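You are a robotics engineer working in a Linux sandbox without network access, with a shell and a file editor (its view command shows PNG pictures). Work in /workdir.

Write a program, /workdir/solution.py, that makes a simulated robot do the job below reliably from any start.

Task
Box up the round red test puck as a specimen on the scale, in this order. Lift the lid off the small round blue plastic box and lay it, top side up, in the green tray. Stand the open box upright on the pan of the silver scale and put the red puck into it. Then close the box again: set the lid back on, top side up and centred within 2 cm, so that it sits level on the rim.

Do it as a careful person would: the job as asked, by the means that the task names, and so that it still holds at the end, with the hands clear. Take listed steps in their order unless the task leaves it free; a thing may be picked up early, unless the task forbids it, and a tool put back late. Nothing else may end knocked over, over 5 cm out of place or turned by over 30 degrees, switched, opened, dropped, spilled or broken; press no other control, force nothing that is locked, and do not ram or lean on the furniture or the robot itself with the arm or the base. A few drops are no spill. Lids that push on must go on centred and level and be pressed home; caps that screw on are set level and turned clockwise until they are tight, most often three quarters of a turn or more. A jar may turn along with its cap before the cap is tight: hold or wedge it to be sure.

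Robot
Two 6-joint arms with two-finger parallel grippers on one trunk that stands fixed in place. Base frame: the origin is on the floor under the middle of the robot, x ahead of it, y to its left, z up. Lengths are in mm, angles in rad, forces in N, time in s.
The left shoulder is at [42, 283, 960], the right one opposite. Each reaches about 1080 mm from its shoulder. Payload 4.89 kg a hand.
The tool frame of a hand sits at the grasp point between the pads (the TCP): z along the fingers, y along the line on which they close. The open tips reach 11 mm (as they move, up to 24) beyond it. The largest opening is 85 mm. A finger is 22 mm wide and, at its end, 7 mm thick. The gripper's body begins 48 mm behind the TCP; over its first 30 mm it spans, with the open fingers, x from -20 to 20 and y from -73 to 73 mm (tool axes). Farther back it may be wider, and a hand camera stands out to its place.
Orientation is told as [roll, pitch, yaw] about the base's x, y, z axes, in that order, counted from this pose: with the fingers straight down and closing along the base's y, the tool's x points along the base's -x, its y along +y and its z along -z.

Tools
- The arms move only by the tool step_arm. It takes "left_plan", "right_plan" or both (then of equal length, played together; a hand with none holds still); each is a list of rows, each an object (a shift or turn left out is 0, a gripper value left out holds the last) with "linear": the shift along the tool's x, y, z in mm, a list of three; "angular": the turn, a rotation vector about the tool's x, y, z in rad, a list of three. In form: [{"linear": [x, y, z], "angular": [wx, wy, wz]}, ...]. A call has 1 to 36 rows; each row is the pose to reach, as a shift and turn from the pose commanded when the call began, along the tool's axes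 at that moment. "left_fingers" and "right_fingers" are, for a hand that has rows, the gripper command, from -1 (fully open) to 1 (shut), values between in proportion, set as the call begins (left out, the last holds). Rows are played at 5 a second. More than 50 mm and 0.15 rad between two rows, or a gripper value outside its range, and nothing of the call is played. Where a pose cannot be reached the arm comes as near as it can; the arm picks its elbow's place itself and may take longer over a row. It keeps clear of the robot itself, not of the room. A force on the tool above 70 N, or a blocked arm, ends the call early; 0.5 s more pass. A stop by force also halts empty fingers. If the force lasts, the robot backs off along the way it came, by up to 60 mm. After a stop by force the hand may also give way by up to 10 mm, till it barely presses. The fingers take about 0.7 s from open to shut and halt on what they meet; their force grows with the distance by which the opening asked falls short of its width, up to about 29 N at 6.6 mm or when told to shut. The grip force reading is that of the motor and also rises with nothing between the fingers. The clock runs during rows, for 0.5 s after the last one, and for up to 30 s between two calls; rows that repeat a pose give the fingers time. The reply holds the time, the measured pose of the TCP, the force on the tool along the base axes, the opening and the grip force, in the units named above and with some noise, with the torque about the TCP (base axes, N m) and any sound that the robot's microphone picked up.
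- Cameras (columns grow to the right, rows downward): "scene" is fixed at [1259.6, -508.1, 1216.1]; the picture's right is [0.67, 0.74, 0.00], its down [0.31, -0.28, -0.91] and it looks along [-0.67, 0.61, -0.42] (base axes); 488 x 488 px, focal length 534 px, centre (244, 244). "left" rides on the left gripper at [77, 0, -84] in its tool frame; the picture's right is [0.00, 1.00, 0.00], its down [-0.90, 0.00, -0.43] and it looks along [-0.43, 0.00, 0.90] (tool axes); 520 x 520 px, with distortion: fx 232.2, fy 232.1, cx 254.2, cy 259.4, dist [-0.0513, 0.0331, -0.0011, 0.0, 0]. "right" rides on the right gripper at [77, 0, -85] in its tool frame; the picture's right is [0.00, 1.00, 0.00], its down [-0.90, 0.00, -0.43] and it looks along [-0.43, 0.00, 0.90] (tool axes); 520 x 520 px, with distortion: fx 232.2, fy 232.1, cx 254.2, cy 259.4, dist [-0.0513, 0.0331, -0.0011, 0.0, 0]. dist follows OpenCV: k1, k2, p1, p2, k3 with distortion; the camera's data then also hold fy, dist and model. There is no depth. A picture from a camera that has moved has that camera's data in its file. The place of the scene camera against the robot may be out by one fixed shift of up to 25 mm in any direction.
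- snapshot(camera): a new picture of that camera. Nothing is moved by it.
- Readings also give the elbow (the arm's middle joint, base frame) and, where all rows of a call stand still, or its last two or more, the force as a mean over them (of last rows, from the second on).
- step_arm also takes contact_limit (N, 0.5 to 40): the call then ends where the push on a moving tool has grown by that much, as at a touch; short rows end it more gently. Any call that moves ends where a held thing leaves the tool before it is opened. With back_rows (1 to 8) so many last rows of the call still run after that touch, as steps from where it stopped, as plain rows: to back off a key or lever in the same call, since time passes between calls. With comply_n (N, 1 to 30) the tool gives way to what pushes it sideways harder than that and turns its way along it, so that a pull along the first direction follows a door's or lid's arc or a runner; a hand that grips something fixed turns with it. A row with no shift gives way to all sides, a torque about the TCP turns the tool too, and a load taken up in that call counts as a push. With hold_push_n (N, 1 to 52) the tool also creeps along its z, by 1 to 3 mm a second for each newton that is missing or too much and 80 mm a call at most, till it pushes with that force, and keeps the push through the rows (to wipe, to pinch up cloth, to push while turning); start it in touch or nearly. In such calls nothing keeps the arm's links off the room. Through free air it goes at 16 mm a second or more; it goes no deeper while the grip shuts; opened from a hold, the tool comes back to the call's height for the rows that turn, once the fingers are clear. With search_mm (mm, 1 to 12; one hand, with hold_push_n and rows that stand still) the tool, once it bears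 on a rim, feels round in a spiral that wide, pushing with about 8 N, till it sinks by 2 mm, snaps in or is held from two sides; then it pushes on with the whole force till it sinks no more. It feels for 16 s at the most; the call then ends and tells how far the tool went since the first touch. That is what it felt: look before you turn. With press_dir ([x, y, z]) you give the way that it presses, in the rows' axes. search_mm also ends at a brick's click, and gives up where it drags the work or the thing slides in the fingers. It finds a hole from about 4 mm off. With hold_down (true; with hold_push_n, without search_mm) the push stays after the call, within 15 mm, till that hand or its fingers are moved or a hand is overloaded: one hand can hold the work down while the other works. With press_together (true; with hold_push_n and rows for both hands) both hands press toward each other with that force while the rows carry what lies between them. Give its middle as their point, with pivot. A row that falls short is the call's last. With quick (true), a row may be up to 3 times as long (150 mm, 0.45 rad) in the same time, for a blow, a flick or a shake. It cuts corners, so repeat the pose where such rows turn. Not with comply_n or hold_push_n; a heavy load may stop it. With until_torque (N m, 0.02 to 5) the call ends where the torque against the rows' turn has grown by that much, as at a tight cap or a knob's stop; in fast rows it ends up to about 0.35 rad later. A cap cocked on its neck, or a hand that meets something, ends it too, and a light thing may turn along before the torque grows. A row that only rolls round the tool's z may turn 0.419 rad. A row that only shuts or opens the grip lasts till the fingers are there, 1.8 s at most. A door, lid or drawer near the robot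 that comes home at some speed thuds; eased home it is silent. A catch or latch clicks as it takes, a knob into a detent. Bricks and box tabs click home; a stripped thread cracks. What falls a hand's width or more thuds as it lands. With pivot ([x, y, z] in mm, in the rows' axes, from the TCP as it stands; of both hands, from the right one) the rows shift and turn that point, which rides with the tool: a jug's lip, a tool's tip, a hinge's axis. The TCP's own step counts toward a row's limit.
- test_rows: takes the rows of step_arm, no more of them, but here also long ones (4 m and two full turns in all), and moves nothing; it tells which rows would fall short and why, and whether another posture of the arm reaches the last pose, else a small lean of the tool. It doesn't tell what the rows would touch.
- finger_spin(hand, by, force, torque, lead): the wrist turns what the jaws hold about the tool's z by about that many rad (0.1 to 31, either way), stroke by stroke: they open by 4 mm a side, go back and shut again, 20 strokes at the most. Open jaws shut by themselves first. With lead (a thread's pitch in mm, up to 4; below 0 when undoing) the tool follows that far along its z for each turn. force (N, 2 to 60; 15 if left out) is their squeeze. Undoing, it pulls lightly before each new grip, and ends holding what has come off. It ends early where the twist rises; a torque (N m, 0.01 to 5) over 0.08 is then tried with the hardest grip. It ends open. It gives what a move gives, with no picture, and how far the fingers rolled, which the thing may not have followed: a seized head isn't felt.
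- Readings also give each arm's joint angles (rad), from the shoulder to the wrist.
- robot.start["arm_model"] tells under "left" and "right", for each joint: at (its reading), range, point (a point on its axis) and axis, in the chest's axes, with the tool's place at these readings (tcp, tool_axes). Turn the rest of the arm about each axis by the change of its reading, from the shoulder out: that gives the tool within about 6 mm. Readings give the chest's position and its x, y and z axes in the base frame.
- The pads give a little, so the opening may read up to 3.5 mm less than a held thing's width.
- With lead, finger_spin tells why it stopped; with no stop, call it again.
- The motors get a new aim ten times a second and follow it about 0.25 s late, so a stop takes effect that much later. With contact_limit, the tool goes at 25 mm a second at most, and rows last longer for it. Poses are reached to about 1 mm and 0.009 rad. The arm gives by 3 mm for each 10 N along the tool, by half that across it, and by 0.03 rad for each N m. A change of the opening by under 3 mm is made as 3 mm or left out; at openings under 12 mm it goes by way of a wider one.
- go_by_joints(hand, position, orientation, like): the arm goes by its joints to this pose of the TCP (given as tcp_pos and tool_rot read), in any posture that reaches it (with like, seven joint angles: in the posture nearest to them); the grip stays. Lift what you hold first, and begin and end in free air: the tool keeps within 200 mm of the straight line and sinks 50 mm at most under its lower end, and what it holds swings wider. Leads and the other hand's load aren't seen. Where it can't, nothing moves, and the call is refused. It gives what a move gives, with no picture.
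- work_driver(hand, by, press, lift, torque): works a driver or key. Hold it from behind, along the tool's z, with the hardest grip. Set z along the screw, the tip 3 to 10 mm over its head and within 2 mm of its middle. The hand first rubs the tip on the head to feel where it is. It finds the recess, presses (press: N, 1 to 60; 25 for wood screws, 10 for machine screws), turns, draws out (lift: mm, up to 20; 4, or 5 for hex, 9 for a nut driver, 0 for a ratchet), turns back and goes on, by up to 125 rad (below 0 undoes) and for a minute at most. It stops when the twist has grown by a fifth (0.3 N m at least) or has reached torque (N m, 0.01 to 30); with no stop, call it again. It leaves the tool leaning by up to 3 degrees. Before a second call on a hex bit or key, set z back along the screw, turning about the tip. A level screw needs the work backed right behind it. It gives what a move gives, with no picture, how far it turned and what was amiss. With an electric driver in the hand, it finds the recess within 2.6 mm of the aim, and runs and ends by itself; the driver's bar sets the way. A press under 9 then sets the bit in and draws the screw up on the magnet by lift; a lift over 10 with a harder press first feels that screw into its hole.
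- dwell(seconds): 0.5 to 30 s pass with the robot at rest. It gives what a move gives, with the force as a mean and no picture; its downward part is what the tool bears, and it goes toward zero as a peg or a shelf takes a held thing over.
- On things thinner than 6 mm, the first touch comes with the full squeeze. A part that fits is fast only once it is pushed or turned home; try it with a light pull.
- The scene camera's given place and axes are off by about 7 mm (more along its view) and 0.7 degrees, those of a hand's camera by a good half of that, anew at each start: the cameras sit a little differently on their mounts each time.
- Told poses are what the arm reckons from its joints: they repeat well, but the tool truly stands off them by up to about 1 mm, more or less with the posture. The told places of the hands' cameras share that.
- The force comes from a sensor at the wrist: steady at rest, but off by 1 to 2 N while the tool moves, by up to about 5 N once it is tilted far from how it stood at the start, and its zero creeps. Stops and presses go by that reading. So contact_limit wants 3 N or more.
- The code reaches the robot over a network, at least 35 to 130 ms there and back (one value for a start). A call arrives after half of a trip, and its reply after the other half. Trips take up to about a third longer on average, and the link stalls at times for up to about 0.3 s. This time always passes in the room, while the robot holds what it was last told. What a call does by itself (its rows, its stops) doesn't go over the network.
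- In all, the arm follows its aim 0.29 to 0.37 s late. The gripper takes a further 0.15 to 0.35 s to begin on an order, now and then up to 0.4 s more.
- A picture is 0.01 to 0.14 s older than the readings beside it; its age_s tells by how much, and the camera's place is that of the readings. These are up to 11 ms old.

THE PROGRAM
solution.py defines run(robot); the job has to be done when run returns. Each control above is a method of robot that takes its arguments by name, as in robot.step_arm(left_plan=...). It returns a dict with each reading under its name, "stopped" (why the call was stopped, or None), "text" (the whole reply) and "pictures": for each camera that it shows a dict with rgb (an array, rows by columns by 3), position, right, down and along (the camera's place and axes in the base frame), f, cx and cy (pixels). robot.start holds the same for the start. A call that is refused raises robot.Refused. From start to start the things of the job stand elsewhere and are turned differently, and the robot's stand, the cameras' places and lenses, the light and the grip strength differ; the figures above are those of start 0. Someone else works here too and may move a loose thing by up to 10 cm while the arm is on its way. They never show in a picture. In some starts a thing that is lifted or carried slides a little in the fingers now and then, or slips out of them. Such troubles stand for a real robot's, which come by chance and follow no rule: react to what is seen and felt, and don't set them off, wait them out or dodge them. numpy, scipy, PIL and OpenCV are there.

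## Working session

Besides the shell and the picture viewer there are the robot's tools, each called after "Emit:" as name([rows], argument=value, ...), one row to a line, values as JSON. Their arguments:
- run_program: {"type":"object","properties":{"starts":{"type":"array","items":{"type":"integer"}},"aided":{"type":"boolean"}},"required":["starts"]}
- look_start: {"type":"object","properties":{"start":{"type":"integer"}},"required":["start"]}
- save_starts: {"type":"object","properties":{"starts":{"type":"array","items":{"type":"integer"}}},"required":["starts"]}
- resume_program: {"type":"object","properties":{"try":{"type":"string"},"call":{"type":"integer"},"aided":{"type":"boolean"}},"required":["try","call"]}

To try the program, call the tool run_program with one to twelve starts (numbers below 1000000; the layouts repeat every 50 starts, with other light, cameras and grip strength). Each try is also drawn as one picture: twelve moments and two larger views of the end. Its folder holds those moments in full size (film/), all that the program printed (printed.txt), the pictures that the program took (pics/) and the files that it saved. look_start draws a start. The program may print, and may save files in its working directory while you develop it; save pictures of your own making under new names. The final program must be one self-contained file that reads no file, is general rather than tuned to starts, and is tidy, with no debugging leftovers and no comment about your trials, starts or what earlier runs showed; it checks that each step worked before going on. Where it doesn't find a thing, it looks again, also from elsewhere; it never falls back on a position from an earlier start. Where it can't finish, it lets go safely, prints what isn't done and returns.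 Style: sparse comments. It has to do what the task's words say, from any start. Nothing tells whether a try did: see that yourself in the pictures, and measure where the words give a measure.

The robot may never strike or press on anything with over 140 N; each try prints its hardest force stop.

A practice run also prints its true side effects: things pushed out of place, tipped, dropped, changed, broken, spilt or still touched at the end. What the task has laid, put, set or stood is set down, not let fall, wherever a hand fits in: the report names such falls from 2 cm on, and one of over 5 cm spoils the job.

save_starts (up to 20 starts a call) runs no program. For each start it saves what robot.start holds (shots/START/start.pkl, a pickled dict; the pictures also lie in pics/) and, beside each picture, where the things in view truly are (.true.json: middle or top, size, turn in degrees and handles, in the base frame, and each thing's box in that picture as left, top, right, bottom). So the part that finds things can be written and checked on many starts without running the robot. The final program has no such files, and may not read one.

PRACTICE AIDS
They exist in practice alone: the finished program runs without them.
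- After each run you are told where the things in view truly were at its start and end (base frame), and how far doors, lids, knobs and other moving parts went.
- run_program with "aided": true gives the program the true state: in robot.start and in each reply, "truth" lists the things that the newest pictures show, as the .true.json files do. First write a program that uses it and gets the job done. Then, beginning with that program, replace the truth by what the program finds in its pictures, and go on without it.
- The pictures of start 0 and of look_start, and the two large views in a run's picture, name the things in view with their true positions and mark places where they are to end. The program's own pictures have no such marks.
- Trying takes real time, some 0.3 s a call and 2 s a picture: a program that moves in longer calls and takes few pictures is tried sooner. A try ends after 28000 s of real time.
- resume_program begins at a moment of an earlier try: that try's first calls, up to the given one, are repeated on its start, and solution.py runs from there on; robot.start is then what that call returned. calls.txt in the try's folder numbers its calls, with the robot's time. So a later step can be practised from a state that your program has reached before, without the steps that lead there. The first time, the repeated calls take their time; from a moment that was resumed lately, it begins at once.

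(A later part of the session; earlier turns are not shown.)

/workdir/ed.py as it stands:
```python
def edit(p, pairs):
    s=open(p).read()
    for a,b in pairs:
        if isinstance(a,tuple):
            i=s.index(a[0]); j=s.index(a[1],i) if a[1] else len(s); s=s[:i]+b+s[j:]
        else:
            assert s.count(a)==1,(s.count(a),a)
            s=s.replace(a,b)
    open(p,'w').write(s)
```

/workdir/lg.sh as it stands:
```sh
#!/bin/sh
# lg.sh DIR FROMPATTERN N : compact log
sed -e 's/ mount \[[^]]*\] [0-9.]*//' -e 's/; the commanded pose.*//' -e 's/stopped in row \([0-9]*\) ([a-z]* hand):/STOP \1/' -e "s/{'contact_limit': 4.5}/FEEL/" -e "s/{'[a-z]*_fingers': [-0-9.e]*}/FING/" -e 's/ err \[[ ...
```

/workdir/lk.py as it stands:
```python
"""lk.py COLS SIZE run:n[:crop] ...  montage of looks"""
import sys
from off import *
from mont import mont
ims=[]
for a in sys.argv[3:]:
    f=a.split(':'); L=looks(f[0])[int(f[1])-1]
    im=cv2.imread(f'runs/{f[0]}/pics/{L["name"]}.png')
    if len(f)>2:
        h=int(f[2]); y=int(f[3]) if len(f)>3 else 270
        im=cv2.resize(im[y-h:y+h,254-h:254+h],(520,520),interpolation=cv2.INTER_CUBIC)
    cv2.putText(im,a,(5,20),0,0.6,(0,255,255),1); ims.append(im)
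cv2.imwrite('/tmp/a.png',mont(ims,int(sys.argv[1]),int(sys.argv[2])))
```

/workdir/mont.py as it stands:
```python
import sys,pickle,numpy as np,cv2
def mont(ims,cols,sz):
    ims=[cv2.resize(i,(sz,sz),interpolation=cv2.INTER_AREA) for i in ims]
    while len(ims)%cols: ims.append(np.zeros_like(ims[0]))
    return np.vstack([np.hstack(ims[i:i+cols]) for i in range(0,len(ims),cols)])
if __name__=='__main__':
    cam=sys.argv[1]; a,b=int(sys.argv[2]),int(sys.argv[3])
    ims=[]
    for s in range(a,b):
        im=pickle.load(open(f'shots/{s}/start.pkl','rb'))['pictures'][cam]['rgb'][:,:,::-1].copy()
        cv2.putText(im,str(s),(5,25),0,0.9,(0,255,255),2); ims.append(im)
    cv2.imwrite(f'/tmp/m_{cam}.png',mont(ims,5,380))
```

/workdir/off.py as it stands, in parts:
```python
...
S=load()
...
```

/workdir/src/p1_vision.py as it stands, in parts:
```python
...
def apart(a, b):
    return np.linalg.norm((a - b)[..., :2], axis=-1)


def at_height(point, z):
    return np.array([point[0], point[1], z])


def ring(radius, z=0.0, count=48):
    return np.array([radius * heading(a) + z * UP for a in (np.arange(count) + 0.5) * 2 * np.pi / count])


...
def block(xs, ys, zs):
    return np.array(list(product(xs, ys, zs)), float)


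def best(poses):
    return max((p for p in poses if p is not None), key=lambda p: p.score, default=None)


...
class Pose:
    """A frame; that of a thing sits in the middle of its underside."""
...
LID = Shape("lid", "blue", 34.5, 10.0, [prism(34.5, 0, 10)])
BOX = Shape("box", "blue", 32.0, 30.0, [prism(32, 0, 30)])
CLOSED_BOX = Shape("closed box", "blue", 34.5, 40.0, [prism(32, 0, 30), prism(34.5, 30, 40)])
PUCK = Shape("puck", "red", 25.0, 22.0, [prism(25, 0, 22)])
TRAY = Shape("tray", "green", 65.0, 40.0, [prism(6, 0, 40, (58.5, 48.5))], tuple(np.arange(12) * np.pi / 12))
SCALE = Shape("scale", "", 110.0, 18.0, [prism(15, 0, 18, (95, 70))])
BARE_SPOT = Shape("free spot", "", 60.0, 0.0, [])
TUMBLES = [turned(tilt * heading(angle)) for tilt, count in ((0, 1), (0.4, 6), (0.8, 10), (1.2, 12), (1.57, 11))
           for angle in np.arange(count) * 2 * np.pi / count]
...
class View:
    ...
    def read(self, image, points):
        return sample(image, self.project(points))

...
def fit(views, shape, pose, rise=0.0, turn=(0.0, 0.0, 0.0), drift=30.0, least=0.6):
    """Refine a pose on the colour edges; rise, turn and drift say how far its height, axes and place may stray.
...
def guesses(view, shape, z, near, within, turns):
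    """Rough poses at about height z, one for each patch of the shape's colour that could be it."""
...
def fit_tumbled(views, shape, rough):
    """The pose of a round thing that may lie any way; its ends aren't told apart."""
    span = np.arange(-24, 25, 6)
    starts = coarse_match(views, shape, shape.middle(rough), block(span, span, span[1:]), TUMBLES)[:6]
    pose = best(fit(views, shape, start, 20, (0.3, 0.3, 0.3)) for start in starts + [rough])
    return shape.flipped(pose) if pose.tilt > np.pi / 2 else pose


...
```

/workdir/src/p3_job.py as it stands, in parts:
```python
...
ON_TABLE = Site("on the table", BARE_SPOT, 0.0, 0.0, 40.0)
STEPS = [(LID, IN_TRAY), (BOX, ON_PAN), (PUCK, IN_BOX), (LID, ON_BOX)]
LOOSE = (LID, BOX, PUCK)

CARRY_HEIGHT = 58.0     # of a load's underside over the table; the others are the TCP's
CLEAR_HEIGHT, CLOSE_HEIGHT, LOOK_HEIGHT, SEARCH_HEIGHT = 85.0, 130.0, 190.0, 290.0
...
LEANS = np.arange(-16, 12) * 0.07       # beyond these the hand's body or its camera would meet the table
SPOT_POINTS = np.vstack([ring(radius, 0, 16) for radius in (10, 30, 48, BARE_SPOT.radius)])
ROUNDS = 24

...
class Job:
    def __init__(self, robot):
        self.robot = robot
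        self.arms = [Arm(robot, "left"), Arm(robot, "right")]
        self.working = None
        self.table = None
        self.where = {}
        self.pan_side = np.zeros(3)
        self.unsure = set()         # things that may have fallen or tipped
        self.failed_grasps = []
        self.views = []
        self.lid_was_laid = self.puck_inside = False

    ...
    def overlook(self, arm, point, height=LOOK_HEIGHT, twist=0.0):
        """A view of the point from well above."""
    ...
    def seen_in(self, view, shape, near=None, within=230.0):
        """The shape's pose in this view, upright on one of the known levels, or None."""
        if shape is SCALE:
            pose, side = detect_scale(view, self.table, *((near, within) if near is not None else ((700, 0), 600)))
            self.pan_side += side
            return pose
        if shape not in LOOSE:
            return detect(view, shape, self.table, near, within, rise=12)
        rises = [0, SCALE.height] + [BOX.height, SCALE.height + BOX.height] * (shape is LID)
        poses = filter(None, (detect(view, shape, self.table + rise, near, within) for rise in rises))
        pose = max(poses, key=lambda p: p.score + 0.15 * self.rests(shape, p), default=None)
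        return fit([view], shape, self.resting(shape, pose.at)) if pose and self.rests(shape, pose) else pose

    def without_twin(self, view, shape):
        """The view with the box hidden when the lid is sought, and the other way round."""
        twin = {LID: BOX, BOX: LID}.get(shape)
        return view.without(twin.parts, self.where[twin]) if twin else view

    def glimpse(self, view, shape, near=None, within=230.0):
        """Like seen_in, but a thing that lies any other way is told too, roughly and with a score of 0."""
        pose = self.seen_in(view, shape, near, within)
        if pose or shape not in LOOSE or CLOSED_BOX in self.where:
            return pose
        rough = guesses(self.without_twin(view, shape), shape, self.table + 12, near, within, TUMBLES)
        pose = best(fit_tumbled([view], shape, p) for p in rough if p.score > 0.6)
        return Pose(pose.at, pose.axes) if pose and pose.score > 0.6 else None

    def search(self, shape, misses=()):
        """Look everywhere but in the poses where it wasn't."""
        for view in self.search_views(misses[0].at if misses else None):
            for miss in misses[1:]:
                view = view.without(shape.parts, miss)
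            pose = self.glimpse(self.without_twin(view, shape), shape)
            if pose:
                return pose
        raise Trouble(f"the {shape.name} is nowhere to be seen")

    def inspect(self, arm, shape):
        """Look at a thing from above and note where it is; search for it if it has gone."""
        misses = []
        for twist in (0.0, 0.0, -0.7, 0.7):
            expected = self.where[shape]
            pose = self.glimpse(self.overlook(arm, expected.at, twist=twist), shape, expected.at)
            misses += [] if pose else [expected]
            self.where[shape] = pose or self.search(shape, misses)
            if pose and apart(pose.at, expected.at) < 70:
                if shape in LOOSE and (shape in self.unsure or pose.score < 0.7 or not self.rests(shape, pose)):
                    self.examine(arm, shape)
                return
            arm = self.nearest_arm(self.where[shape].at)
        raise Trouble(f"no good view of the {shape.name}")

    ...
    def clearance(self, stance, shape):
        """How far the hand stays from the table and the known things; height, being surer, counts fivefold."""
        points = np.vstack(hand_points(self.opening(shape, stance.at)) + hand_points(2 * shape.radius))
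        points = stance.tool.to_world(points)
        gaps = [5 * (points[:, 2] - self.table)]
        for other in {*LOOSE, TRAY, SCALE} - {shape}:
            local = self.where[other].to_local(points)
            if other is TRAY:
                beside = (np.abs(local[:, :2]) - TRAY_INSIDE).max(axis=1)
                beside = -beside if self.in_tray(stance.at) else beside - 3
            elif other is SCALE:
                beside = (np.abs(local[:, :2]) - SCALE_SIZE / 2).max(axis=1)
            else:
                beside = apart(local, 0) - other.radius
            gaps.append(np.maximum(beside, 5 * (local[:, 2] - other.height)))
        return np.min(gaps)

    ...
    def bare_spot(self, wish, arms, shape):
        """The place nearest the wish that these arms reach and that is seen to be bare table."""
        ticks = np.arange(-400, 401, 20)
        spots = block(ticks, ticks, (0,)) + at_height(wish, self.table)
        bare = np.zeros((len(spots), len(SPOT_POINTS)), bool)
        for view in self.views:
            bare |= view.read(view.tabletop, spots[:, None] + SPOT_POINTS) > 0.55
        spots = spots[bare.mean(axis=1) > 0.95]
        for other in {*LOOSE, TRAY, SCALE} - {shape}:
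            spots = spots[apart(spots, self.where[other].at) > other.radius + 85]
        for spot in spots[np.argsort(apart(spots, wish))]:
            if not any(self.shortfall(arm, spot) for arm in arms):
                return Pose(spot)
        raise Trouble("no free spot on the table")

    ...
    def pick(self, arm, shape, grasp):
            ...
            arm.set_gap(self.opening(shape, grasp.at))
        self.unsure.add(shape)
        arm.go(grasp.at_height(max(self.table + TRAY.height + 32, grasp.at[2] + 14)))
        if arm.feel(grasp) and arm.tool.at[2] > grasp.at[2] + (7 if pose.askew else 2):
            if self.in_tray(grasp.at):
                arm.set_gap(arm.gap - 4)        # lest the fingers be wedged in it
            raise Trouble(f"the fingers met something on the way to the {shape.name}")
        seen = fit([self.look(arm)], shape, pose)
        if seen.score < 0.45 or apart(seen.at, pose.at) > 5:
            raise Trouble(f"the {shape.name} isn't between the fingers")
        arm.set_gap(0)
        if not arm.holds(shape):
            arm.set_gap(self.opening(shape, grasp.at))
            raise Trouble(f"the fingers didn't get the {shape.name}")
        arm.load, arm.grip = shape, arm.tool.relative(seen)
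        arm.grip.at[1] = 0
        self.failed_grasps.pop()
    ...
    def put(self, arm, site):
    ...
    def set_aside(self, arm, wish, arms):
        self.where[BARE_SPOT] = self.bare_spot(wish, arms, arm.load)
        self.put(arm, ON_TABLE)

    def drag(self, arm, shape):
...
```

```bash
cd /workdir && ./lg.sh 011_start26 "603.4 33.5" 40 | cut -c1-150; python3 lk.py 3 420 011_start27:19 011_start27:20 011_start27:29 011_start26:26 011_start26:27 011_start26:28
```

```text
 l t116.5 -> [603.4 33.5 836.9] yaw -0.55 lean 0.07 gap 68.8 F [0.4, 0.2, -1.5] 
 look 24 left grip [ 1.5 -0. 7. ] lean -3.077 s 0.91
 sight on the table [603.2 33.3 759.5] tilt 0.00 s 0.00
 l t118.0 -> [604.1 32.5 835. ] yaw -0.55 lean 0.07 gap 68.8 F [0.4, -0.6, -1.0] 
 l t121.1 -> [604.6 32.7 781.2] yaw -0.55 lean 0.07 gap 68.8 F [-0.2, -0.3, -1.0] FEEL 
 l t123.0 -> [605. 32.8 777.7] yaw -0.55 lean 0.07 gap 68.8 F [0.2, -1.0, 0.2] FEEL STOP 6 touch
 l t124.4 -> [605. 32.7 777.7] yaw -0.55 lean 0.07 gap 85.1 F [0.3, -0.9, -0.6] FING 
 l t126.4 -> [604.1 32.8 822.6] yaw -0.55 lean 0.07 gap 85.1 F [0.6, -0.2, -0.4] 
>> check left lid on the table
 l t127.9 -> [604. 33. 844.6] yaw -0.55 lean 0.07 gap 85.1 F [0.0, -0.6, -1.5] 
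>> transfer lid in the tray
 l t129.5 -> [604.7 33. 889. ] yaw -0.55 lean 0.07 gap 85.1 F [0.0, -0.4, -1.0] 
 l t131.5 -> [462.3 93.8 950.5] yaw -0.42 lean -0.00 gap 85.1 F [0.8, 0.0, -0.7] 
 look 25 left 
 seen tray [461.9 93.1 760.8] tilt 0.00 s 1.00
 l t133.7 -> [602.8 32.5 949.2] yaw -0.42 lean -0.01 gap 85.1 F [0.3, -0.1, -0.7] 
 look 26 left 
 seen lid [ 776.4 -105.4 759.5] tilt 0.00 s 0.89
 l t136.4 -> [ 772.6 -102.4 949.4] yaw -0.48 lean -0.00 gap 85.1 F [-0.3, 0.4, -0.8] 
 look 27 left 
 seen lid None
>> search lid 
 l t139.4 -> [ 740.9 -86. 1049.7] yaw 0.32 lean -0.00 gap 85.1 F [0.5, 0.3, -1.1] 
 look 28 left 
 seen lid [603.2 34.7 759.5] tilt 0.00 s 1.00
 l t143.2 -> [603.2 34.4 949.9] yaw -1.12 lean 0.00 gap 85.1 F [0.1, 0.1, -0.9] 
 look 29 left 
 seen lid [ 773.7 -109.9 759.5] tilt 0.00 s 0.86
 l t147.1 -> [ 769.2 -106.8 948.3] yaw 0.22 lean 0.00 gap 85.1 F [0.1, -0.4, -0.1] 
 look 30 left 
 seen lid None
 tumbled lid [604.2 33.2 762.1] tilt 0.01 s 0.97 [-0.01 0. 1. ]
 glimpsed lid [604.2 33.2 762.1] tilt 0.01 s 0.00
!! transfer no good view of the lid
>> transfer lid in the tray
 l t150.8 -> [463. 94.2 949.1] yaw -0.42 lean 0.00 gap 85.1 F [0.5, -0.6, -0.6] 
 look 31 left 
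 seen tray [461.7 92.9 760.8] tilt 0.00 s 1.00
 l t153.0 -> [604.4 33.6 949.5] yaw -0.42 lean -0.00 gap 85.1 F [0.2, -0.6, -0.8] 
 look 32 left 
```

View /tmp/a.png

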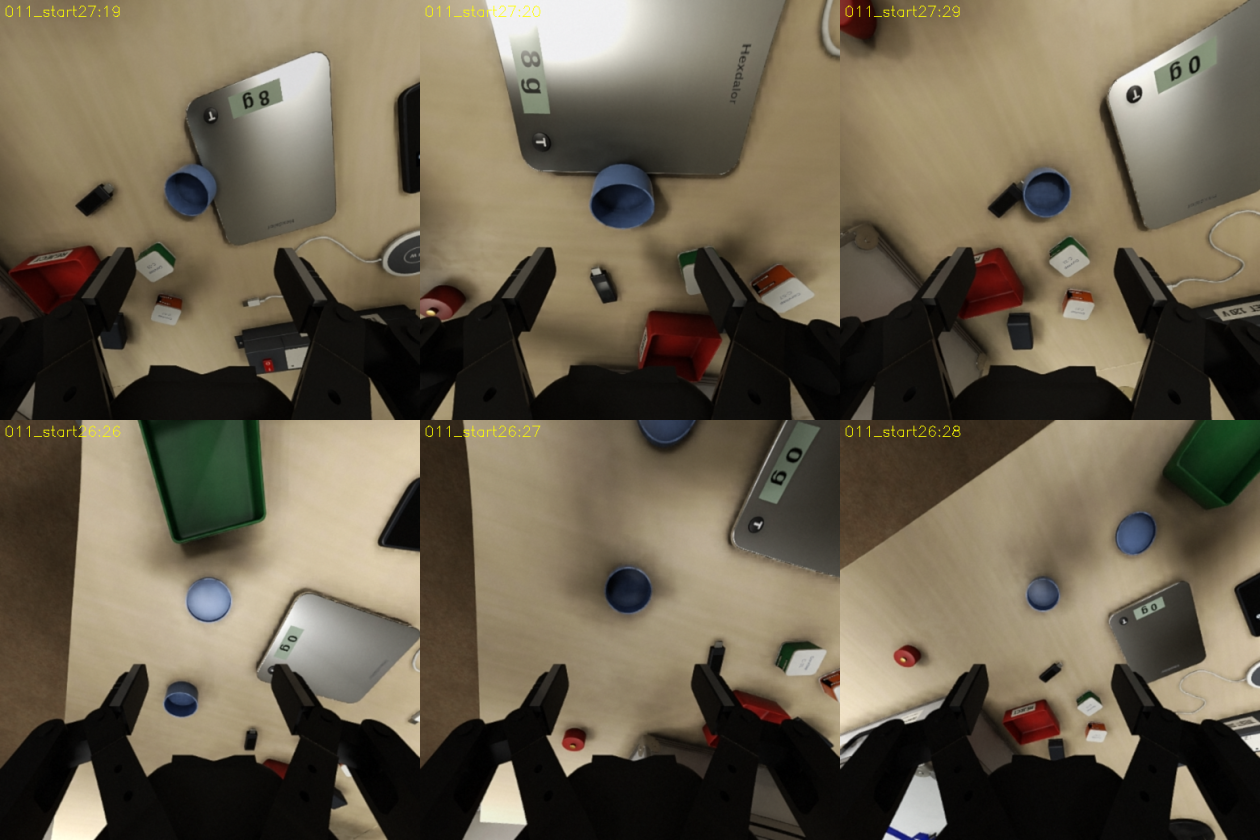

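```bash
cd /workdir && for r in 011_start27 011_start30; do ./lg.sh $r "HARNESS drops" 1000 | cut -c1-150 | grep -B16 -A14 -m1 "!! pick the .* isn't between"; echo; done
```

```text
 r t203.7 -> [817. 14.2 890.2] yaw 0.37 lean 0.00 gap 85.2 F [-0.3, 0.2, 0.1] 
 look 42 right 
 tumbled box [817.1 10.6 766.9] tilt 0.19 s 0.93 [-0.14 0.11 0.98]
 fit examine box [817. 12.9 760.2] tilt 0.00 s 0.51
 examined box [817.1 10.6 766.9] tilt 0.19 s 0.93 axis [-0.14 0.11 0.98] unsure
 TRUTH [815.0, 12.0, 779.0] 8 est [814.9 12.3 781.7]
 route right twist -1.04 lean 0.14 on the table clear 64.6 pan [2.2 2.5 0. ]
>> pick right box 
 r t208.0 -> [814.2 13.5 890.8] yaw -0.67 lean 0.14 gap 85.2 F [0.2, 0.4, -0.8] 
 r t209.6 -> [813.2 13.2 849.5] yaw -0.66 lean 0.15 gap 85.2 F [0.2, 0.1, 0.0] 
 look 43 right 
 fit pick box [816.3 11.3 766.9] tilt 0.19 s 0.88
 r t211.2 -> [813.9 14.2 833. ] yaw -0.66 lean 0.14 gap 85.2 F [0.2, 0.1, -0.2] 
 r t214.0 -> [812.5 13.6 791.6] yaw -0.67 lean 0.14 gap 85.2 F [-0.2, 0.4, -0.2] FEEL 
 look 44 right 
 fit pick box [816.6 11.6 766.9] tilt 0.19 s 0.45
!! pick the box isn't between the fingers
!! transfer the box isn't between the fingers
 r t215.6 -> [812. 13.3 845.3] yaw -0.67 lean 0.14 gap 85.2 F [-0.3, -0.2, -0.5] 
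>> transfer box on the pan
 r t217.2 -> [812.5 13.4 890.7] yaw -0.67 lean 0.13 gap 85.2 F [-0.1, 0.0, -0.8] 
 r t220.4 -> [703.7 187.2 949.6] yaw 0.60 lean -0.00 gap 85.2 F [-0.1, -0.3, -0.1] 
 look 45 right 
 seen scale [703.9 186.9 760.2] tilt 0.00 s 0.92
 r t222.9 -> [816.4 11.3 949.6] yaw 0.37 lean -0.01 gap 85.2 F [-0.1, 0.4, -0.3] 
 look 46 right 
 seen box [817.3 14.4 760.2] tilt 0.00 s 0.86
>> examine right box
 r t226.5 -> [817.5 13.8 889.4] yaw -0.84 lean 0.00 gap 85.2 F [-0.2, 0.1, -0.2] 
 look 47 right 
 r t232.0 -> [817.6 14.8 891.1] yaw 1.57 lean 0.00 gap 85.2 F [-0.3, -0.2, -0.5] 

 look 22 right 
 r t100.0 -> [ 646. -165. 891.4] yaw 0.20 lean 0.00 gap 85.2 F [0.0, -0.2, 0.1] 
 look 23 right 
 tumbled lid [ 646.1 -164.7 760.7] tilt 0.04 s 1.00 [ 0.03 -0.02 1. ]
 fit examine lid [ 646.2 -164.7 761. ] tilt 0.00 s 1.00
 examined lid [ 646.2 -164.7 761. ] tilt 0.00 s 1.00 axis [ 0. -0. 1.] 
 TRUTH [646.0, -164.0, 765.0] 0 est [ 646.2 -164.7 766. ]
 route right twist 0.00 lean 0.00 in the tray clear 9.1 pan [1.1 1.3 0. ]
>> pick right lid 
 r t105.3 -> [ 646.2 -164.8 836.6] yaw 0.20 lean 0.00 gap 85.2 F [-0.3, 0.0, -0.2] 
 look 24 right 
 fit pick lid [ 646.1 -164.6 761. ] tilt 0.00 s 0.99
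 r t106.8 -> [ 646.4 -164.8 833.5] yaw 0.21 lean -0.00 gap 85.2 F [0.1, -0.2, 0.0] 
 r t110.0 -> [ 646.6 -164.8 780.7] yaw 0.20 lean -0.00 gap 85.2 F [-0.3, -0.1, 0.7] FEEL STOP 12 touch
 look 25 right 
 fit pick lid [ 646.1 -164.6 761. ] tilt 0.00 s 0.00
!! pick the lid isn't between the fingers
!! transfer the lid isn't between the fingers
 r t111.6 -> [ 646.1 -164.9 845.9] yaw 0.20 lean -0.00 gap 85.2 F [0.2, -0.6, -0.3] 
>> transfer lid in the tray
 r t113.1 -> [ 646.5 -165.3 890.5] yaw 0.20 lean -0.00 gap 85.2 F [0.3, -0.2, -0.5] 
 r t115.1 -> [562.6 -1.6 952. ] yaw 0.49 lean 0.00 gap 85.2 F [0.2, 0.0, 0.2] 
 look 26 right 
 seen tray [562.8 -2.2 762.7] tilt 0.00 s 1.00
 r t117.4 -> [ 646.3 -165. 950.6] yaw 0.20 lean 0.00 gap 85.2 F [0.2, 0.2, 0.0] 
 look 27 right 
 seen lid [ 664.3 -219.3 761. ] tilt 0.00 s 1.00
>> examine right lid
 r t120.9 -> [ 664.4 -219.5 891.2] yaw -1.09 lean 0.00 gap 85.2 F [-0.1, 0.0, -0.3] 
 look 28 right 
 r t126.0 -> [ 664.3 -219.3 891.6] yaw 1.31 lean 0.01 gap 85.2 F [0.2, -0.1, 0.2] 
```

```bash
cd /workdir && cat > /tmp/e.py <<'E'
import sys; sys.path.insert(0,'/workdir')
from ed import edit
edit('/workdir/src/p3_job.py',[
('SPOT_POINTS = np.vstack([ring(radius, 0, 16) for radius in (10, 30, 48, BARE_SPOT.radius)])\n',''),
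('LOOSE = (LID, BOX, PUCK)\n','LOOSE = (LID, BOX, PUCK)\nTWIN = {LID: BOX, BOX: LID}     # these two can pass for one another\n'),
('        self.failed_grasps = []\n','        self.failed_grasps, self.failed_spots = [], []\n'),
('''        rises = [0, SCALE.height] + [BOX''','''        twin = TWIN.get(shape)
        if twin and fit([view], twin, self.where[twin], drift=3, least=1.0).score > 0.7:
            view = self.without_twin(view, shape)
        rises = [0, SCALE.height] + [BOX'''),
('''        """The view with the box hidden when the lid is sought, and the other way round."""
        twin = {LID: BOX, BOX: LID}.get(shape)
''','''        twin = TWIN.get(shape)
'''),
('''            pose = self.glimpse(self.overlook(arm, expected.at, twist=twist), shape, expected.at)
''','''            view = self.overlook(arm, expected.at, twist=twist)
            pose = shape in LOOSE and self.glimpse(view, shape, expected.at, 70) or self.glimpse(view, shape, expected.at)
'''),
(('        ticks = np.arange(-400, 401, 20)','        for other in {*LOOSE, TRAY, SCALE} - {shape}:\n            spots'),
'''        ticks = np.arange(-400, 401, 5)
        grid = block(ticks, ticks, (0,)).reshape(len(ticks), -1, 3) + at_height(wish, self.table)
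        bare = np.any([view.read(view.tabletop, grid) > 0.55 for view in self.views], axis=0)
        spots = grid[5 * cv2.distanceTransform(bare.astype(np.uint8), cv2.DIST_L2, 5) > BARE_SPOT.radius]
        for failed in self.failed_spots:
            spots = spots[apart(spots, failed.at) > BARE_SPOT.radius]
'''),
('''        for spot in spots[np.argsort(apart(spots, wish))]:''','''        for spot in spots[np.argsort(apart(spots, wish))][::8]:'''),
('''        self.put(arm, ON_TABLE)
''','''        self.failed_spots.append(self.where[BARE_SPOT])     # till it has worked
        self.put(arm, ON_TABLE)
        self.failed_spots.pop()
'''),
('seen.score < 0.45','seen.score < 0.3'),
])
E
python3 /tmp/e.py; grep -n "self.seen_in\|self.glimpse" src/p3_job.py; cat > t16.py <<'E'
from off import *
from mont import mont
import sys
ims=[]
for run,ns,wish in (('011_start27',[1,2,17,18,19,20,21,22],(780,109)),('011_start26',[1,2,18,19,20,21,22,23],(462,93)),('010_start25',[1,2,65,66,67,68,69,70],(808,195)),('011_start28',[1,2,12,13,14,15,16,17],(800,-93)),('011_start29',[1,2,12,13,14,15,16,17],(600,0)),('011_start30',[1,2,12,13,14,15,16,17],(600,0))):
    views=[view(run,n)[0] for n in ns]
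    ticks=np.arange(-400,401,5)
    grid=S.block(ticks,ticks,(0,)).reshape(len(ticks),-1,3)+[*wish,760]
    bare=np.any([v.read(v.tabletop,grid)>0.55 for v in views],axis=0)
    room=5*cv2.distanceTransform(bare.astype(np.uint8),cv2.DIST_L2,5)
    im=np.zeros(bare.shape+(3,),np.uint8); im[bare]=150; im[room>60]=(0,200,0); im[80,80]=(0,0,255)
    ims.append(cv2.resize(im[::-1,::-1],(420,420),interpolation=cv2.INTER_NEAREST))
cv2.imwrite('/tmp/a.png',mont(ims,3,420))
E
python3 t16.py
```

```text
166:            poses = [self.seen_in(view, shape) for view in views]
216:        pose = self.seen_in(view, shape, near, within)
228:            pose = self.glimpse(self.without_twin(view, shape), shape)
239:            pose = shape in LOOSE and self.glimpse(view, shape, expected.at, 70) or self.glimpse(view, shape, expected.at)
445:            self.where[shape] = self.seen_in(view, shape, expected.at) or expected
475:            return self.seen_in(view, SCALE, last.at)
477:        return pose if pose.score > 0.7 else self.seen_in(view, marker, last.at)
492:                pose = self.seen_in(self.overlook(arm, expected.at), marker, expected.at)
566:            marker = self.seen_in(self.views[-1], site.marker, self.where[site.marker].at)
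591:        lid = self.seen_in(view, LID, point)
601:            self.where[BOX] = self.seen_in(view, BOX, point) or self.where[BOX]
```

View /tmp/a.png

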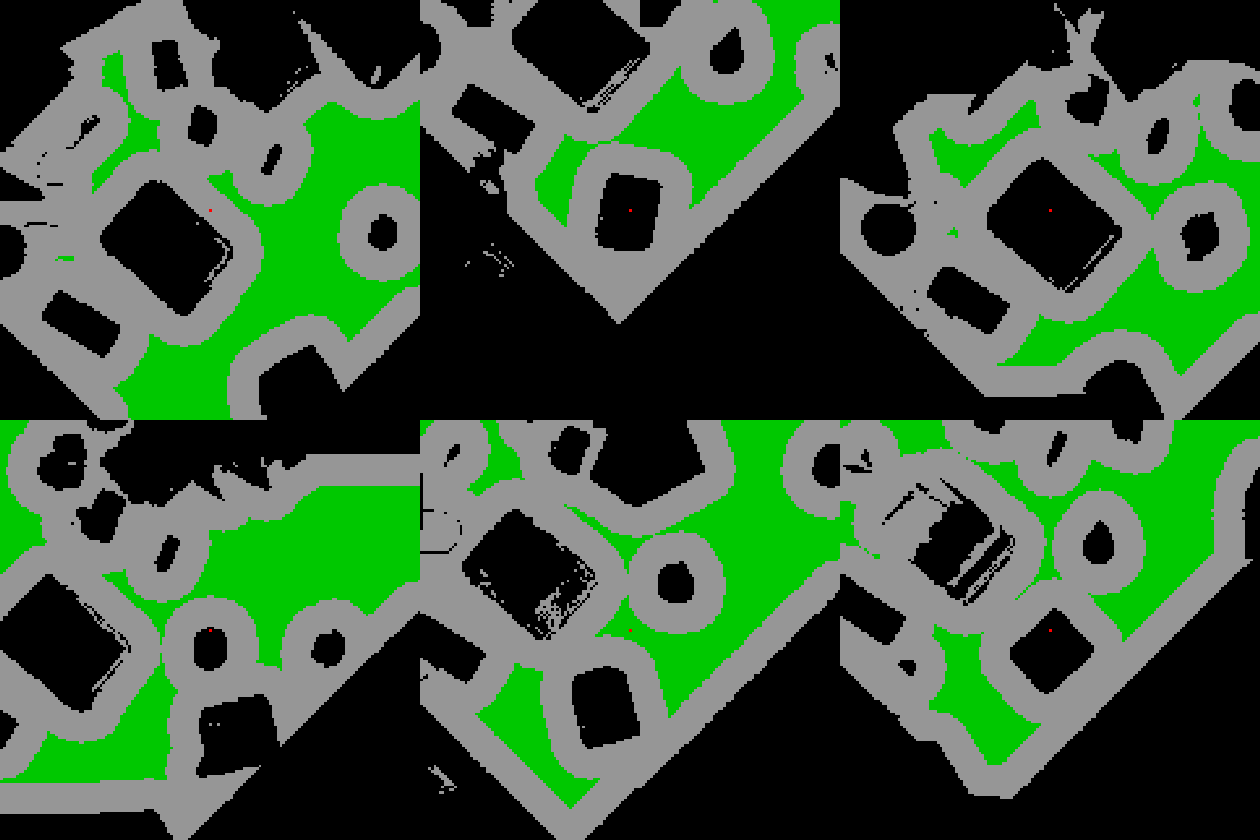

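```bash
cd /workdir && cat > /tmp/e.py <<'E'
import sys; sys.path.insert(0,'/workdir')
from ed import edit
edit('/workdir/src/p3_job.py',[
('''            view = self.overlook(arm, expected.at, twist=twist)
            pose = shape in LOOSE and self.glimpse(view, shape, expected.at, 70) or self.glimpse(view, shape, expected.at)
''','''            pose = self.glimpse(self.overlook(arm, expected.at, twist=twist), shape, expected.at)
'''),
(('    def glimpse','    def search(self'),'''    def glimpse(self, view, shape, near=None):
        """Like seen_in, but a thing that lies any other way is told too, with a score of 0."""
        if shape not in LOOSE or CLOSED_BOX in self.where:
            return self.seen_in(view, shape, near)
        for within in (70.0, 230.0):
            pose = self.seen_in(view, shape, near, within)
            if pose:
                return pose
            rough = guesses(self.without_twin(view, shape), shape, self.table + 12, near, within, TUMBLES)
            pose = best(fit_tumbled([view], shape, p) for p in rough if p.score > 0.6)
            if pose and pose.score > 0.6:
                return Pose(pose.at, pose.axes)
        return None

'''),
])
E
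python3 /tmp/e.py; cat > scen.py <<'E'
SCEN={
26:{0:('tray',48,0),2:('box',0,26)},
27:{1:('scale',0,-88),2:('box',-20,0),3:('tray',0,-42)},
31:{0:('tray',0,-46),1:('scale',-60,-80),2:('scale',-30,-86),3:('box',-30,0)},
32:{0:('tray',60,0),1:('scale',-114,0),2:('box',0,19),3:('box',0,14)},
33:{0:('box',20,0),1:('tray',10,0),2:('tray',0,0),3:('tray',-58,0)},
34:{0:('puck',20,0),1:('scale',-90,-45),2:('box',28,0),3:('scale',-115,0)},
}
E
python3 mkh.py
```

```text
(no output)
```

Emit:
run_program(starts=[26,27,31,32,33,34], aided=true)

```text
start 26: the program ran to its end; ended at 208 s after 116 calls; force stops 0; side effects: none; picture: runs/012_start26/film.png
truly, at the start (base frame, mm): tin lid middle [757.0, -92.0, 795.0], turned -45.0 degrees; parts tray middle [461.0, 93.0, 780.0], turned 169.0 degrees; round tin middle [757.0, -92.0, 775.0], turned -45.0 degrees; parts scale pan top [786.0, 201.0, 778.0], turned -42.0 degrees; test puck middle [1003.0, -353.0, 772.0], turned 62.0 degrees; parts scale middle [774.0, 187.0, 769.0], turned -42.0 degrees; parts scale tare button middle [758.0, 87.0, 779.0], slid to -0.0 (shut 0.0, open 2.0); phone middle [636.0, 354.0, 764.0], turned -33.0 degrees; pad cord middle [887.0, 387.0, 762.0]; charging pad middle [771.0, 502.0, 764.0], turned -45.0 degrees; usb charger middle [1001.0, 117.0, 775.0], turned -25.0 degrees
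truly, at the end (base frame, mm): tin lid middle [782.0, 209.0, 813.0], turned -128.0 degrees; parts tray middle [461.0, 93.0, 780.0], turned 169.0 degrees; round tin middle [782.0, 208.0, 793.0], turned -26.0 degrees; parts scale pan top [786.0, 201.0, 778.0], turned -42.0 degrees; phone middle [636.0, 354.0, 764.0], turned -33.0 degrees; charging pad middle [771.0, 502.0, 764.0], turned -45.0 degrees
truly, parts that move: parts scale tare button slides from 0 (shut) to 2 (open) mm: -0 at the start, -0 to -0 on the way, -0 at the end; brass insert slides from 0 (shut) to 5 (open) mm: 0 at the start, 0 to 0 on the way, 0 at the end; green charger prongs turns from 0 (shut) to 90 (open) degrees: 0 at the start, 0 to 0 on the way, 0 at the end; orange charger prongs turns from 0 (shut) to 90 (open) degrees: 0 at the start, 0 to 0 on the way, 0 at the end; left case latch turns from 0 (shut) to 80 (open) degrees: 0 at the start, 0 to 0 on the way, 0 at the end; carrying handle turns from 0 (shut) to 90 (open) degrees: 0 at the start, 0 to 0 on the way, 0 at the end; case lid turns from 0 (shut) to 102 (open) degrees: -0 at the start, -0 to -0 on the way, -0 at the end
Trying again: the lid slipped out of the fingers.
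Trying again: harness drop.
Done: the puck is boxed up on the scale.

start 27: the program ran to its end; ended at 916 s after 446 calls; force stops 0; side effects: none; picture: runs/012_start27/film.png
truly, at the start (base frame, mm): tin lid middle [686.0, -92.0, 795.0], turned -45.0 degrees; parts tray middle [427.0, -65.0, 780.0], turned -57.0 degrees; round tin middle [686.0, -92.0, 775.0], turned -45.0 degrees; parts scale pan top [716.0, 201.0, 778.0], turned -42.0 degrees; test puck middle [731.0, -222.0, 772.0], turned 148.0 degrees; brass insert middle [731.0, -222.0, 781.0], slid to 0.0 (shut 0.0, open 5.0); phone middle [566.0, 354.0, 764.0], turned -33.0 degrees; parts scale middle [703.0, 188.0, 769.0], turned -42.0 degrees; parts scale tare button middle [687.0, 87.0, 779.0], slid to -0.0 (shut 0.0, open 2.0); left case latch middle [1051.0, -283.0, 894.0], turned to 0.0 degrees (shut 0.0, open 80.0); charging pad middle [700.0, 502.0, 764.0], turned -45.0 degrees; pad cord middle [816.0, 388.0, 762.0]
truly, at the end (base frame, mm): tin lid middle [426.0, -65.0, 769.0], turned 7.0 degrees; parts tray middle [427.0, -65.0, 780.0], turned -57.0 degrees; round tin middle [715.0, 201.0, 793.0], turned -22.0 degrees; parts scale pan top [716.0, 201.0, 778.0], turned -42.0 degrees; test puck middle [696.0, 201.0, 820.0], turned 178.0 degrees; phone middle [566.0, 354.0, 764.0], turned -33.0 degrees; brass insert middle [696.0, 201.0, 829.0], slid to 0.0 (shut 0.0, open 5.0); parts scale middle [703.0, 188.0, 769.0], turned -42.0 degrees
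truly, parts that move: brass insert slides from 0 (shut) to 5 (open) mm: 0 at the start, 0 to 0 on the way, 0 at the end; parts scale tare button slides from 0 (shut) to 2 (open) mm: -0 at the start, -0 to -0 on the way, -0 at the end; left case latch turns from 0 (shut) to 80 (open) degrees: 0 at the start, 0 to 0 on the way, 0 at the end; green charger prongs turns from 0 (shut) to 90 (open) degrees: 0 at the start, 0 to 0 on the way, 0 at the end; orange charger prongs turns from 0 (shut) to 90 (open) degrees: 0 at the start, 0 to 0 on the way, 0 at the end; outlet switch turns from -12 (shut) to 12 (open) degrees: -12 at the start, -12 to -12 on the way, -12 at the end; carrying handle turns from 0 (shut) to 90 (open) degrees: 0 at the start, 0 to 0 on the way, 0 at the end
Trying again: harness drop.
Trying again: harness drop.
Trying again: the box is nowhere to be seen.
Trying again: can't make out how the box lies.
Trying again: can't make out how the box lies.
Trying again: can't make out how the box lies.
Trying again: can't make out how the box lies.
Trying again: can't make out how the box lies.
Trying again: the box is nowhere to be seen.
Trying again: can't make out how the box lies.
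Trying again: can't make out how the box lies.
Trying again: can't make out how the box lies.
Trying again: can't make out how the box lies.
Trying again: can't make out how the box lies.
Trying again: can't make out how the box lies.
Trying again: can't make out how the box lies.
Trying again: can't make out how the box lies.
Trying again: can't make out how the box lies.
Trying again: can't make out how the box lies.
Trying again: the box is nowhere to be seen.
Trying again: can't make out how the box lies.
Not done: box on the pan, puck in the box, lid on the box.

start 31: the program ran to its end; ended at 482 s after 292 calls; force stops 0; side effects: none; picture: runs/012_start31/film.png
truly, at the start (base frame, mm): tin lid middle [721.0, -56.0, 795.0], turned -45.0 degrees; parts tray middle [505.0, 28.0, 780.0], turned -63.0 degrees; round tin middle [721.0, -56.0, 775.0], turned -45.0 degrees; parts scale pan top [751.0, 236.0, 778.0], turned -42.0 degrees; test puck middle [873.0, -52.0, 772.0], turned -60.0 degrees; parts scale tare button middle [722.0, 122.0, 779.0], slid to -0.0 (shut 0.0, open 2.0); parts scale middle [739.0, 223.0, 769.0], turned -42.0 degrees; phone middle [601.0, 389.0, 764.0], turned -33.0 degrees
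truly, at the end (base frame, mm): tin lid middle [751.0, 236.0, 813.0], turned -124.0 degrees; parts tray middle [505.0, 28.0, 780.0], turned -63.0 degrees; round tin middle [751.0, 236.0, 793.0], turned -20.0 degrees; parts scale pan top [751.0, 236.0, 778.0], turned -42.0 degrees; phone middle [601.0, 389.0, 764.0], turned -33.0 degrees; charging pad middle [735.0, 538.0, 764.0], turned -45.0 degrees
truly, parts that move: parts scale tare button slides from 0 (shut) to 2 (open) mm: -0 at the start, -0 to -0 on the way, -0 at the end; brass insert slides from 0 (shut) to 5 (open) mm: 0 at the start, 0 to 0 on the way, 0 at the end; left case latch turns from 0 (shut) to 80 (open) degrees: 0 at the start, 0 to 0 on the way, 0 at the end; green charger prongs turns from 0 (shut) to 90 (open) degrees: 0 at the start, 0 to 0 on the way, 0 at the end; orange charger prongs turns from 0 (shut) to 90 (open) degrees: 0 at the start, 0 to 0 on the way, 0 at the end; outlet switch turns from -12 (shut) to 12 (open) degrees: -12 at the start, -12 to -12 on the way, -12 at the end
Trying again: harness drop.
Trying again: harness drop.
Trying again: the box isn't where it was.
Trying again: harness drop.
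Trying again: harness drop.
Done: the puck is boxed up on the scale.

start 32: the program ran to its end; ended at 424 s after 258 calls; force stops 0; side effects: none; picture: runs/012_start32/film.png
truly, at the start (base frame, mm): tin lid middle [757.0, -21.0, 795.0], turned -45.0 degrees; parts tray middle [597.0, 1.0, 780.0], turned -66.0 degrees; round tin middle [757.0, -21.0, 775.0], turned -45.0 degrees; parts scale pan top [786.0, 271.0, 778.0], turned -42.0 degrees; test puck middle [859.0, -49.0, 772.0], turned 37.0 degrees; phone middle [636.0, 424.0, 764.0], turned -33.0 degrees; parts scale middle [774.0, 258.0, 769.0], turned -42.0 degrees; parts scale tare button middle [758.0, 157.0, 779.0], slid to -0.0 (shut 0.0, open 2.0); brass insert middle [859.0, -49.0, 781.0], slid to 0.0 (shut 0.0, open 5.0)
truly, at the end (base frame, mm): tin lid middle [781.0, 278.0, 813.0], turned -180.0 degrees; parts tray middle [597.0, 2.0, 780.0], turned -66.0 degrees; round tin middle [781.0, 279.0, 793.0], turned -36.0 degrees; parts scale pan top [786.0, 271.0, 778.0], turned -42.0 degrees; phone middle [636.0, 424.0, 764.0], turned -33.0 degrees
truly, parts that move: parts scale tare button slides from 0 (shut) to 2 (open) mm: -0 at the start, -0 to -0 on the way, -0 at the end; brass insert slides from 0 (shut) to 5 (open) mm: 0 at the start, 0 to 0 on the way, 0 at the end; green charger prongs turns from 0 (shut) to 90 (open) degrees: 0 at the start, 0 to 0 on the way, 0 at the end; orange charger prongs turns from 0 (shut) to 90 (open) degrees: 0 at the start, 0 to 0 on the way, 0 at the end; outlet switch turns from -12 (shut) to 12 (open) degrees: -12 at the start, -12 to -12 on the way, -12 at the end
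Trying again: harness drop.
Trying again: harness drop.
Trying again: harness drop.
Trying again: harness drop.
Done: the puck is boxed up on the scale.

start 33: the program ran to its end; ended at 436 s after 256 calls; force stops 0; side effects: none; picture: runs/012_start33/film.png
truly, at the start (base frame, mm): tin lid middle [757.0, -92.0, 795.0], turned -45.0 degrees; parts tray middle [637.0, 17.0, 780.0], turned -159.0 degrees; round tin middle [757.0, -92.0, 775.0], turned -45.0 degrees; parts scale pan top [786.0, 201.0, 778.0], turned -42.0 degrees; test puck middle [695.0, -304.0, 772.0], turned 11.0 degrees; brass insert middle [695.0, -304.0, 781.0], slid to 0.0 (shut 0.0, open 5.0); phone middle [636.0, 354.0, 764.0], turned -33.0 degrees; parts scale tare button middle [758.0, 87.0, 779.0], slid to -0.0 (shut 0.0, open 2.0); parts scale middle [774.0, 188.0, 769.0], turned -42.0 degrees
truly, at the end (base frame, mm): tin lid middle [784.0, 202.0, 813.0], turned -58.0 degrees; parts tray middle [637.0, 17.0, 780.0], turned -159.0 degrees; round tin middle [785.0, 201.0, 793.0], turned -23.0 degrees; parts scale pan top [786.0, 201.0, 778.0], turned -42.0 degrees; phone middle [636.0, 354.0, 764.0], turned -33.0 degrees; charging pad middle [771.0, 502.0, 764.0], turned -45.0 degrees
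truly, parts that move: brass insert slides from 0 (shut) to 5 (open) mm: 0 at the start, 0 to 0 on the way, 0 at the end; parts scale tare button slides from 0 (shut) to 2 (open) mm: -0 at the start, -0 to -0 on the way, -0 at the end; green charger prongs turns from 0 (shut) to 90 (open) degrees: 0 at the start, 0 to 0 on the way, 0 at the end; orange charger prongs turns from 0 (shut) to 90 (open) degrees: 0 at the start, 0 to 0 on the way, 0 at the end; left case latch turns from 0 (shut) to 80 (open) degrees: 0 at the start, 0 to 0 on the way, 0 at the end; outlet switch turns from -12 (shut) to 12 (open) degrees: -12 at the start, -12 to -12 on the way, -12 at the end
Trying again: harness drop.
Trying again: harness drop.
Trying again: the puck slipped out of the fingers.
Trying again: harness drop.
Done: the puck is boxed up on the scale.

start 34: the program ran to its end; ended at 419 s after 238 calls; force stops 0; side effects: none; picture: runs/012_start34/film.png
truly, at the start (base frame, mm): tin lid middle [757.0, -92.0, 795.0], turned -45.0 degrees; parts tray middle [434.0, 48.0, 780.0], turned 98.0 degrees; round tin middle [757.0, -92.0, 775.0], turned -45.0 degrees; parts scale pan top [786.0, 201.0, 778.0], turned -42.0 degrees; test puck middle [798.0, -390.0, 772.0], turned -68.0 degrees; brass insert middle [798.0, -390.0, 781.0], slid to 0.0 (shut 0.0, open 5.0); parts scale tare button middle [758.0, 87.0, 779.0], slid to -0.0 (shut 0.0, open 2.0); parts scale middle [774.0, 187.0, 769.0], turned -42.0 degrees; phone middle [636.0, 354.0, 764.0], turned -33.0 degrees
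truly, at the end (base frame, mm): tin lid middle [784.0, 207.0, 813.0], turned 19.0 degrees; parts tray middle [434.0, 48.0, 780.0], turned 98.0 degrees; round tin middle [784.0, 207.0, 793.0], turned -20.0 degrees; parts scale pan top [787.0, 205.0, 778.0], turned -43.0 degrees; phone middle [636.0, 354.0, 764.0], turned -33.0 degrees; charging pad middle [771.0, 502.0, 764.0], turned -45.0 degrees
truly, parts that move: brass insert slides from 0 (shut) to 5 (open) mm: 0 at the start, 0 to 0 on the way, 0 at the end; parts scale tare button slides from 0 (shut) to 2 (open) mm: -0 at the start, -0 to 0.1 on the way, -0 at the end; green charger prongs turns from 0 (shut) to 90 (open) degrees: 0 at the start, 0 to 0 on the way, 0 at the end; orange charger prongs turns from 0 (shut) to 90 (open) degrees: 0 at the start, 0 to 0 on the way, 0 at the end; outlet switch turns from -12 (shut) to 12 (open) degrees: -12 at the start, -12 to -12 on the way, -12 at the end
Trying again: harness drop.
Trying again: the lid isn't where it was.
Trying again: harness drop.
Trying again: the box slipped out of the fingers.
Trying again: harness drop.
Trying again: harness drop.
Done: the puck is boxed up on the scale.
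```

```bash
cd /workdir && ./lg.sh 012_start27 "HARNESS drops puck" 50 | cut -c1-150; echo; ./lg.sh 012_start34 "HARNESS drops puck" 200 | cut -c1-170 | grep -v "^ look [0-9]* [a-z]* $" | grep -n "STOP\|examined\|TRUTH\|route\|>>\|scale"
```

```text
HARNESS drops puck at box -20 0
 r t182.0 -> [695.8 200.7 857.2] yaw 0.62 lean 0.07 gap 85.2 F [-0.2, -0.1, 0.0] FING 
!! transfer harness drop
>> transfer puck in the box
 r t185.0 -> [698.7 189.1 950.5] yaw 0.61 lean 0.00 gap 85.2 F [0.0, 0.3, -0.2] 
 look 38 right 
 seen box None
 tumbled box [711.8 201.7 782.5] tilt 0.12 s 0.59 [ 0.11 -0.05 0.99]
 seen box None
 tumbled box [711.8 201.7 782.5] tilt 0.12 s 0.59 [ 0.11 -0.05 0.99]
>> search box 
 r t188.7 -> [ 671. 169.9 1050.3] yaw 1.41 lean 0.00 gap 85.2 F [0.0, -0.1, -0.3] 
 look 39 right 
 seen box [714.5 201.3 778.4] tilt 0.00 s 0.61
 r t191.4 -> [698.1 189.8 950.2] yaw 0.61 lean -0.00 gap 85.2 F [0.3, -0.1, -0.3] 
 look 40 right 
 seen box None
 tumbled box [712.3 201.8 783.1] tilt 0.09 s 0.59 [ 0.07 -0.05 1. ]
 seen box None
 tumbled box [712.3 201.8 783.1] tilt 0.09 s 0.59 [ 0.07 -0.05 1. ]
>> search box 
 r t195.1 -> [ 671. 170.8 1050.5] yaw 1.41 lean -0.00 gap 85.2 F [0.0, 0.2, 0.2] 
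 look 41 right 
 seen box None
 tumbled box [981.2 29. 770.9] tilt 0.80 s 0.00 [ 0.42 -0.58 0.7 ]
 seen box None
 tumbled box [981.2 29. 770.9] tilt 0.80 s 0.00 [ 0.42 -0.58 0.7 ]
 seen box None
 tumbled box [643.1 228.5 769.9] tilt 1.20 s 0.00 [ 0. -0.93 0.36]
 tumbled box [992. -3.5 763.9] tilt 1.20 s 0.00 [-0.81 0.47 0.36]
 seen box None
 tumbled box [643.1 228.5 769.9] tilt 1.20 s 0.00 [ 0. -0.93 0.36]
 tumbled box [992. -3.5 763.9] tilt 1.20 s 0.00 [-0.81 0.47 0.36]
 r t202.6 -> [ 459. -419.6 1067.9] yaw -0.35 lean -0.00 gap 85.2 F [-0.1, 0.3, -0.4] 
 l t204.1 -> [ 540.8 418.9 1050.4] yaw 0.28 lean 0.00 gap 85.2 F [-0.7, 0.3, -0.2] 
 look 42 left 
 seen box None
 seen box None
 l t208.2 -> [ 394. 75.8 1051.1] yaw -0.52 lean 0.01 gap 85.2 F [0.0, 0.2, -0.1] 
 look 43 left 
 seen box None
 seen box None
 l t211.5 -> [ 640.8 -69.8 1049.6] yaw -0.52 lean -0.00 gap 85.2 F [-0.7, 0.4, 0.3] 
 look 44 left 
 seen box None
 seen box None
 l t214.3 -> [ 775.2 159.3 1051.4] yaw -0.17 lean 0.00 gap 85.2 F [-0.5, -0.1, 0.0] 
 look 45 left 
 seen box None
 tumbled box [1035.8 57.6 781.4] tilt 1.57 s 0.00 [ 0.54 -0.84 0. ]

4:>> transfer puck in the box
10: TRUTH puck [719.0, 158.0, 790.0] 0 box [783.0, 203.0, 793.0]
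13:>> examine left puck
19: examined puck [718.7 158.2 778.6] tilt 0.00 s 0.89 axis [0. 0. 1.] 
20: TRUTH [719.0, 158.0, 790.0] 0 est [718.7 158.2 789.6]
21: route left twist 0.14 lean 0.00 in the box clear 18.1 pan [2.1 2.4 0. ]
22:>> pick left puck 
32:>> put left in the box
42: l t300.4 -> [781.7 204. 830. ] yaw 0.03 lean 0.00 gap 48.3 F [-0.4, 0.0, 1.4] FEEL STOP 7 touch
46:>> check left puck in the box
50: TRUTH puck [781.0, 204.0, 792.0] 0 box [783.0, 203.0, 793.0]
51:>> transfer lid on the box
52: route left twist -1.82 lean 0.00 on the box clear 5.1 pan [2.1 2.4 0. ]
55: route left twist -1.82 lean 0.00 on the box clear 5.7 pan [2.1 2.4 0. ]
56:>> pick left lid 
68:HARNESS drops lid at scale -115 0
71:>> transfer lid on the box
74:>> examine left lid
80: examined lid [691.2 102.4 774.9] tilt 0.50 s 0.94 axis [-0.28 -0.39 0.88] unsure
81: TRUTH [690.0, 101.0, 779.0] 24 est [689.9 100.4 779.3]
82: route left twist 1.24 lean 0.77 on the table clear 6.5 pan [2.1 2.4 0. ]
83:>> pick left lid 
88: l t363.9 -> [690.8 100.4 788.3] yaw 0.95 lean 0.77 gap 84.9 F [0.1, -0.1, -0.7] FEEL STOP 11 touch
94:>> set_aside left 
95:>> put left on the table
101: l t379.1 -> [637.8 48.1 780. ] yaw 0.88 lean 0.36 gap 69.2 F [0.7, 0.9, 0.7] FEEL STOP 7 touch
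104:>> check left lid on the table
106:>> transfer lid on the box
107: route left twist 0.56 lean 0.00 on the box clear 9.1 pan [2.1 2.4 0. ]
110: route left twist 0.56 lean 0.00 on the box clear 9.1 pan [2.1 2.4 0. ]
111:>> pick left lid 
120:>> put left on the box
130: l t409.6 -> [783.9 207.5 826.6] yaw 0.45 lean 0.00 gap 68.3 F [-0.2, 0.6, 1.5] FEEL STOP 8 touch
133:>> check left lid on the box
```

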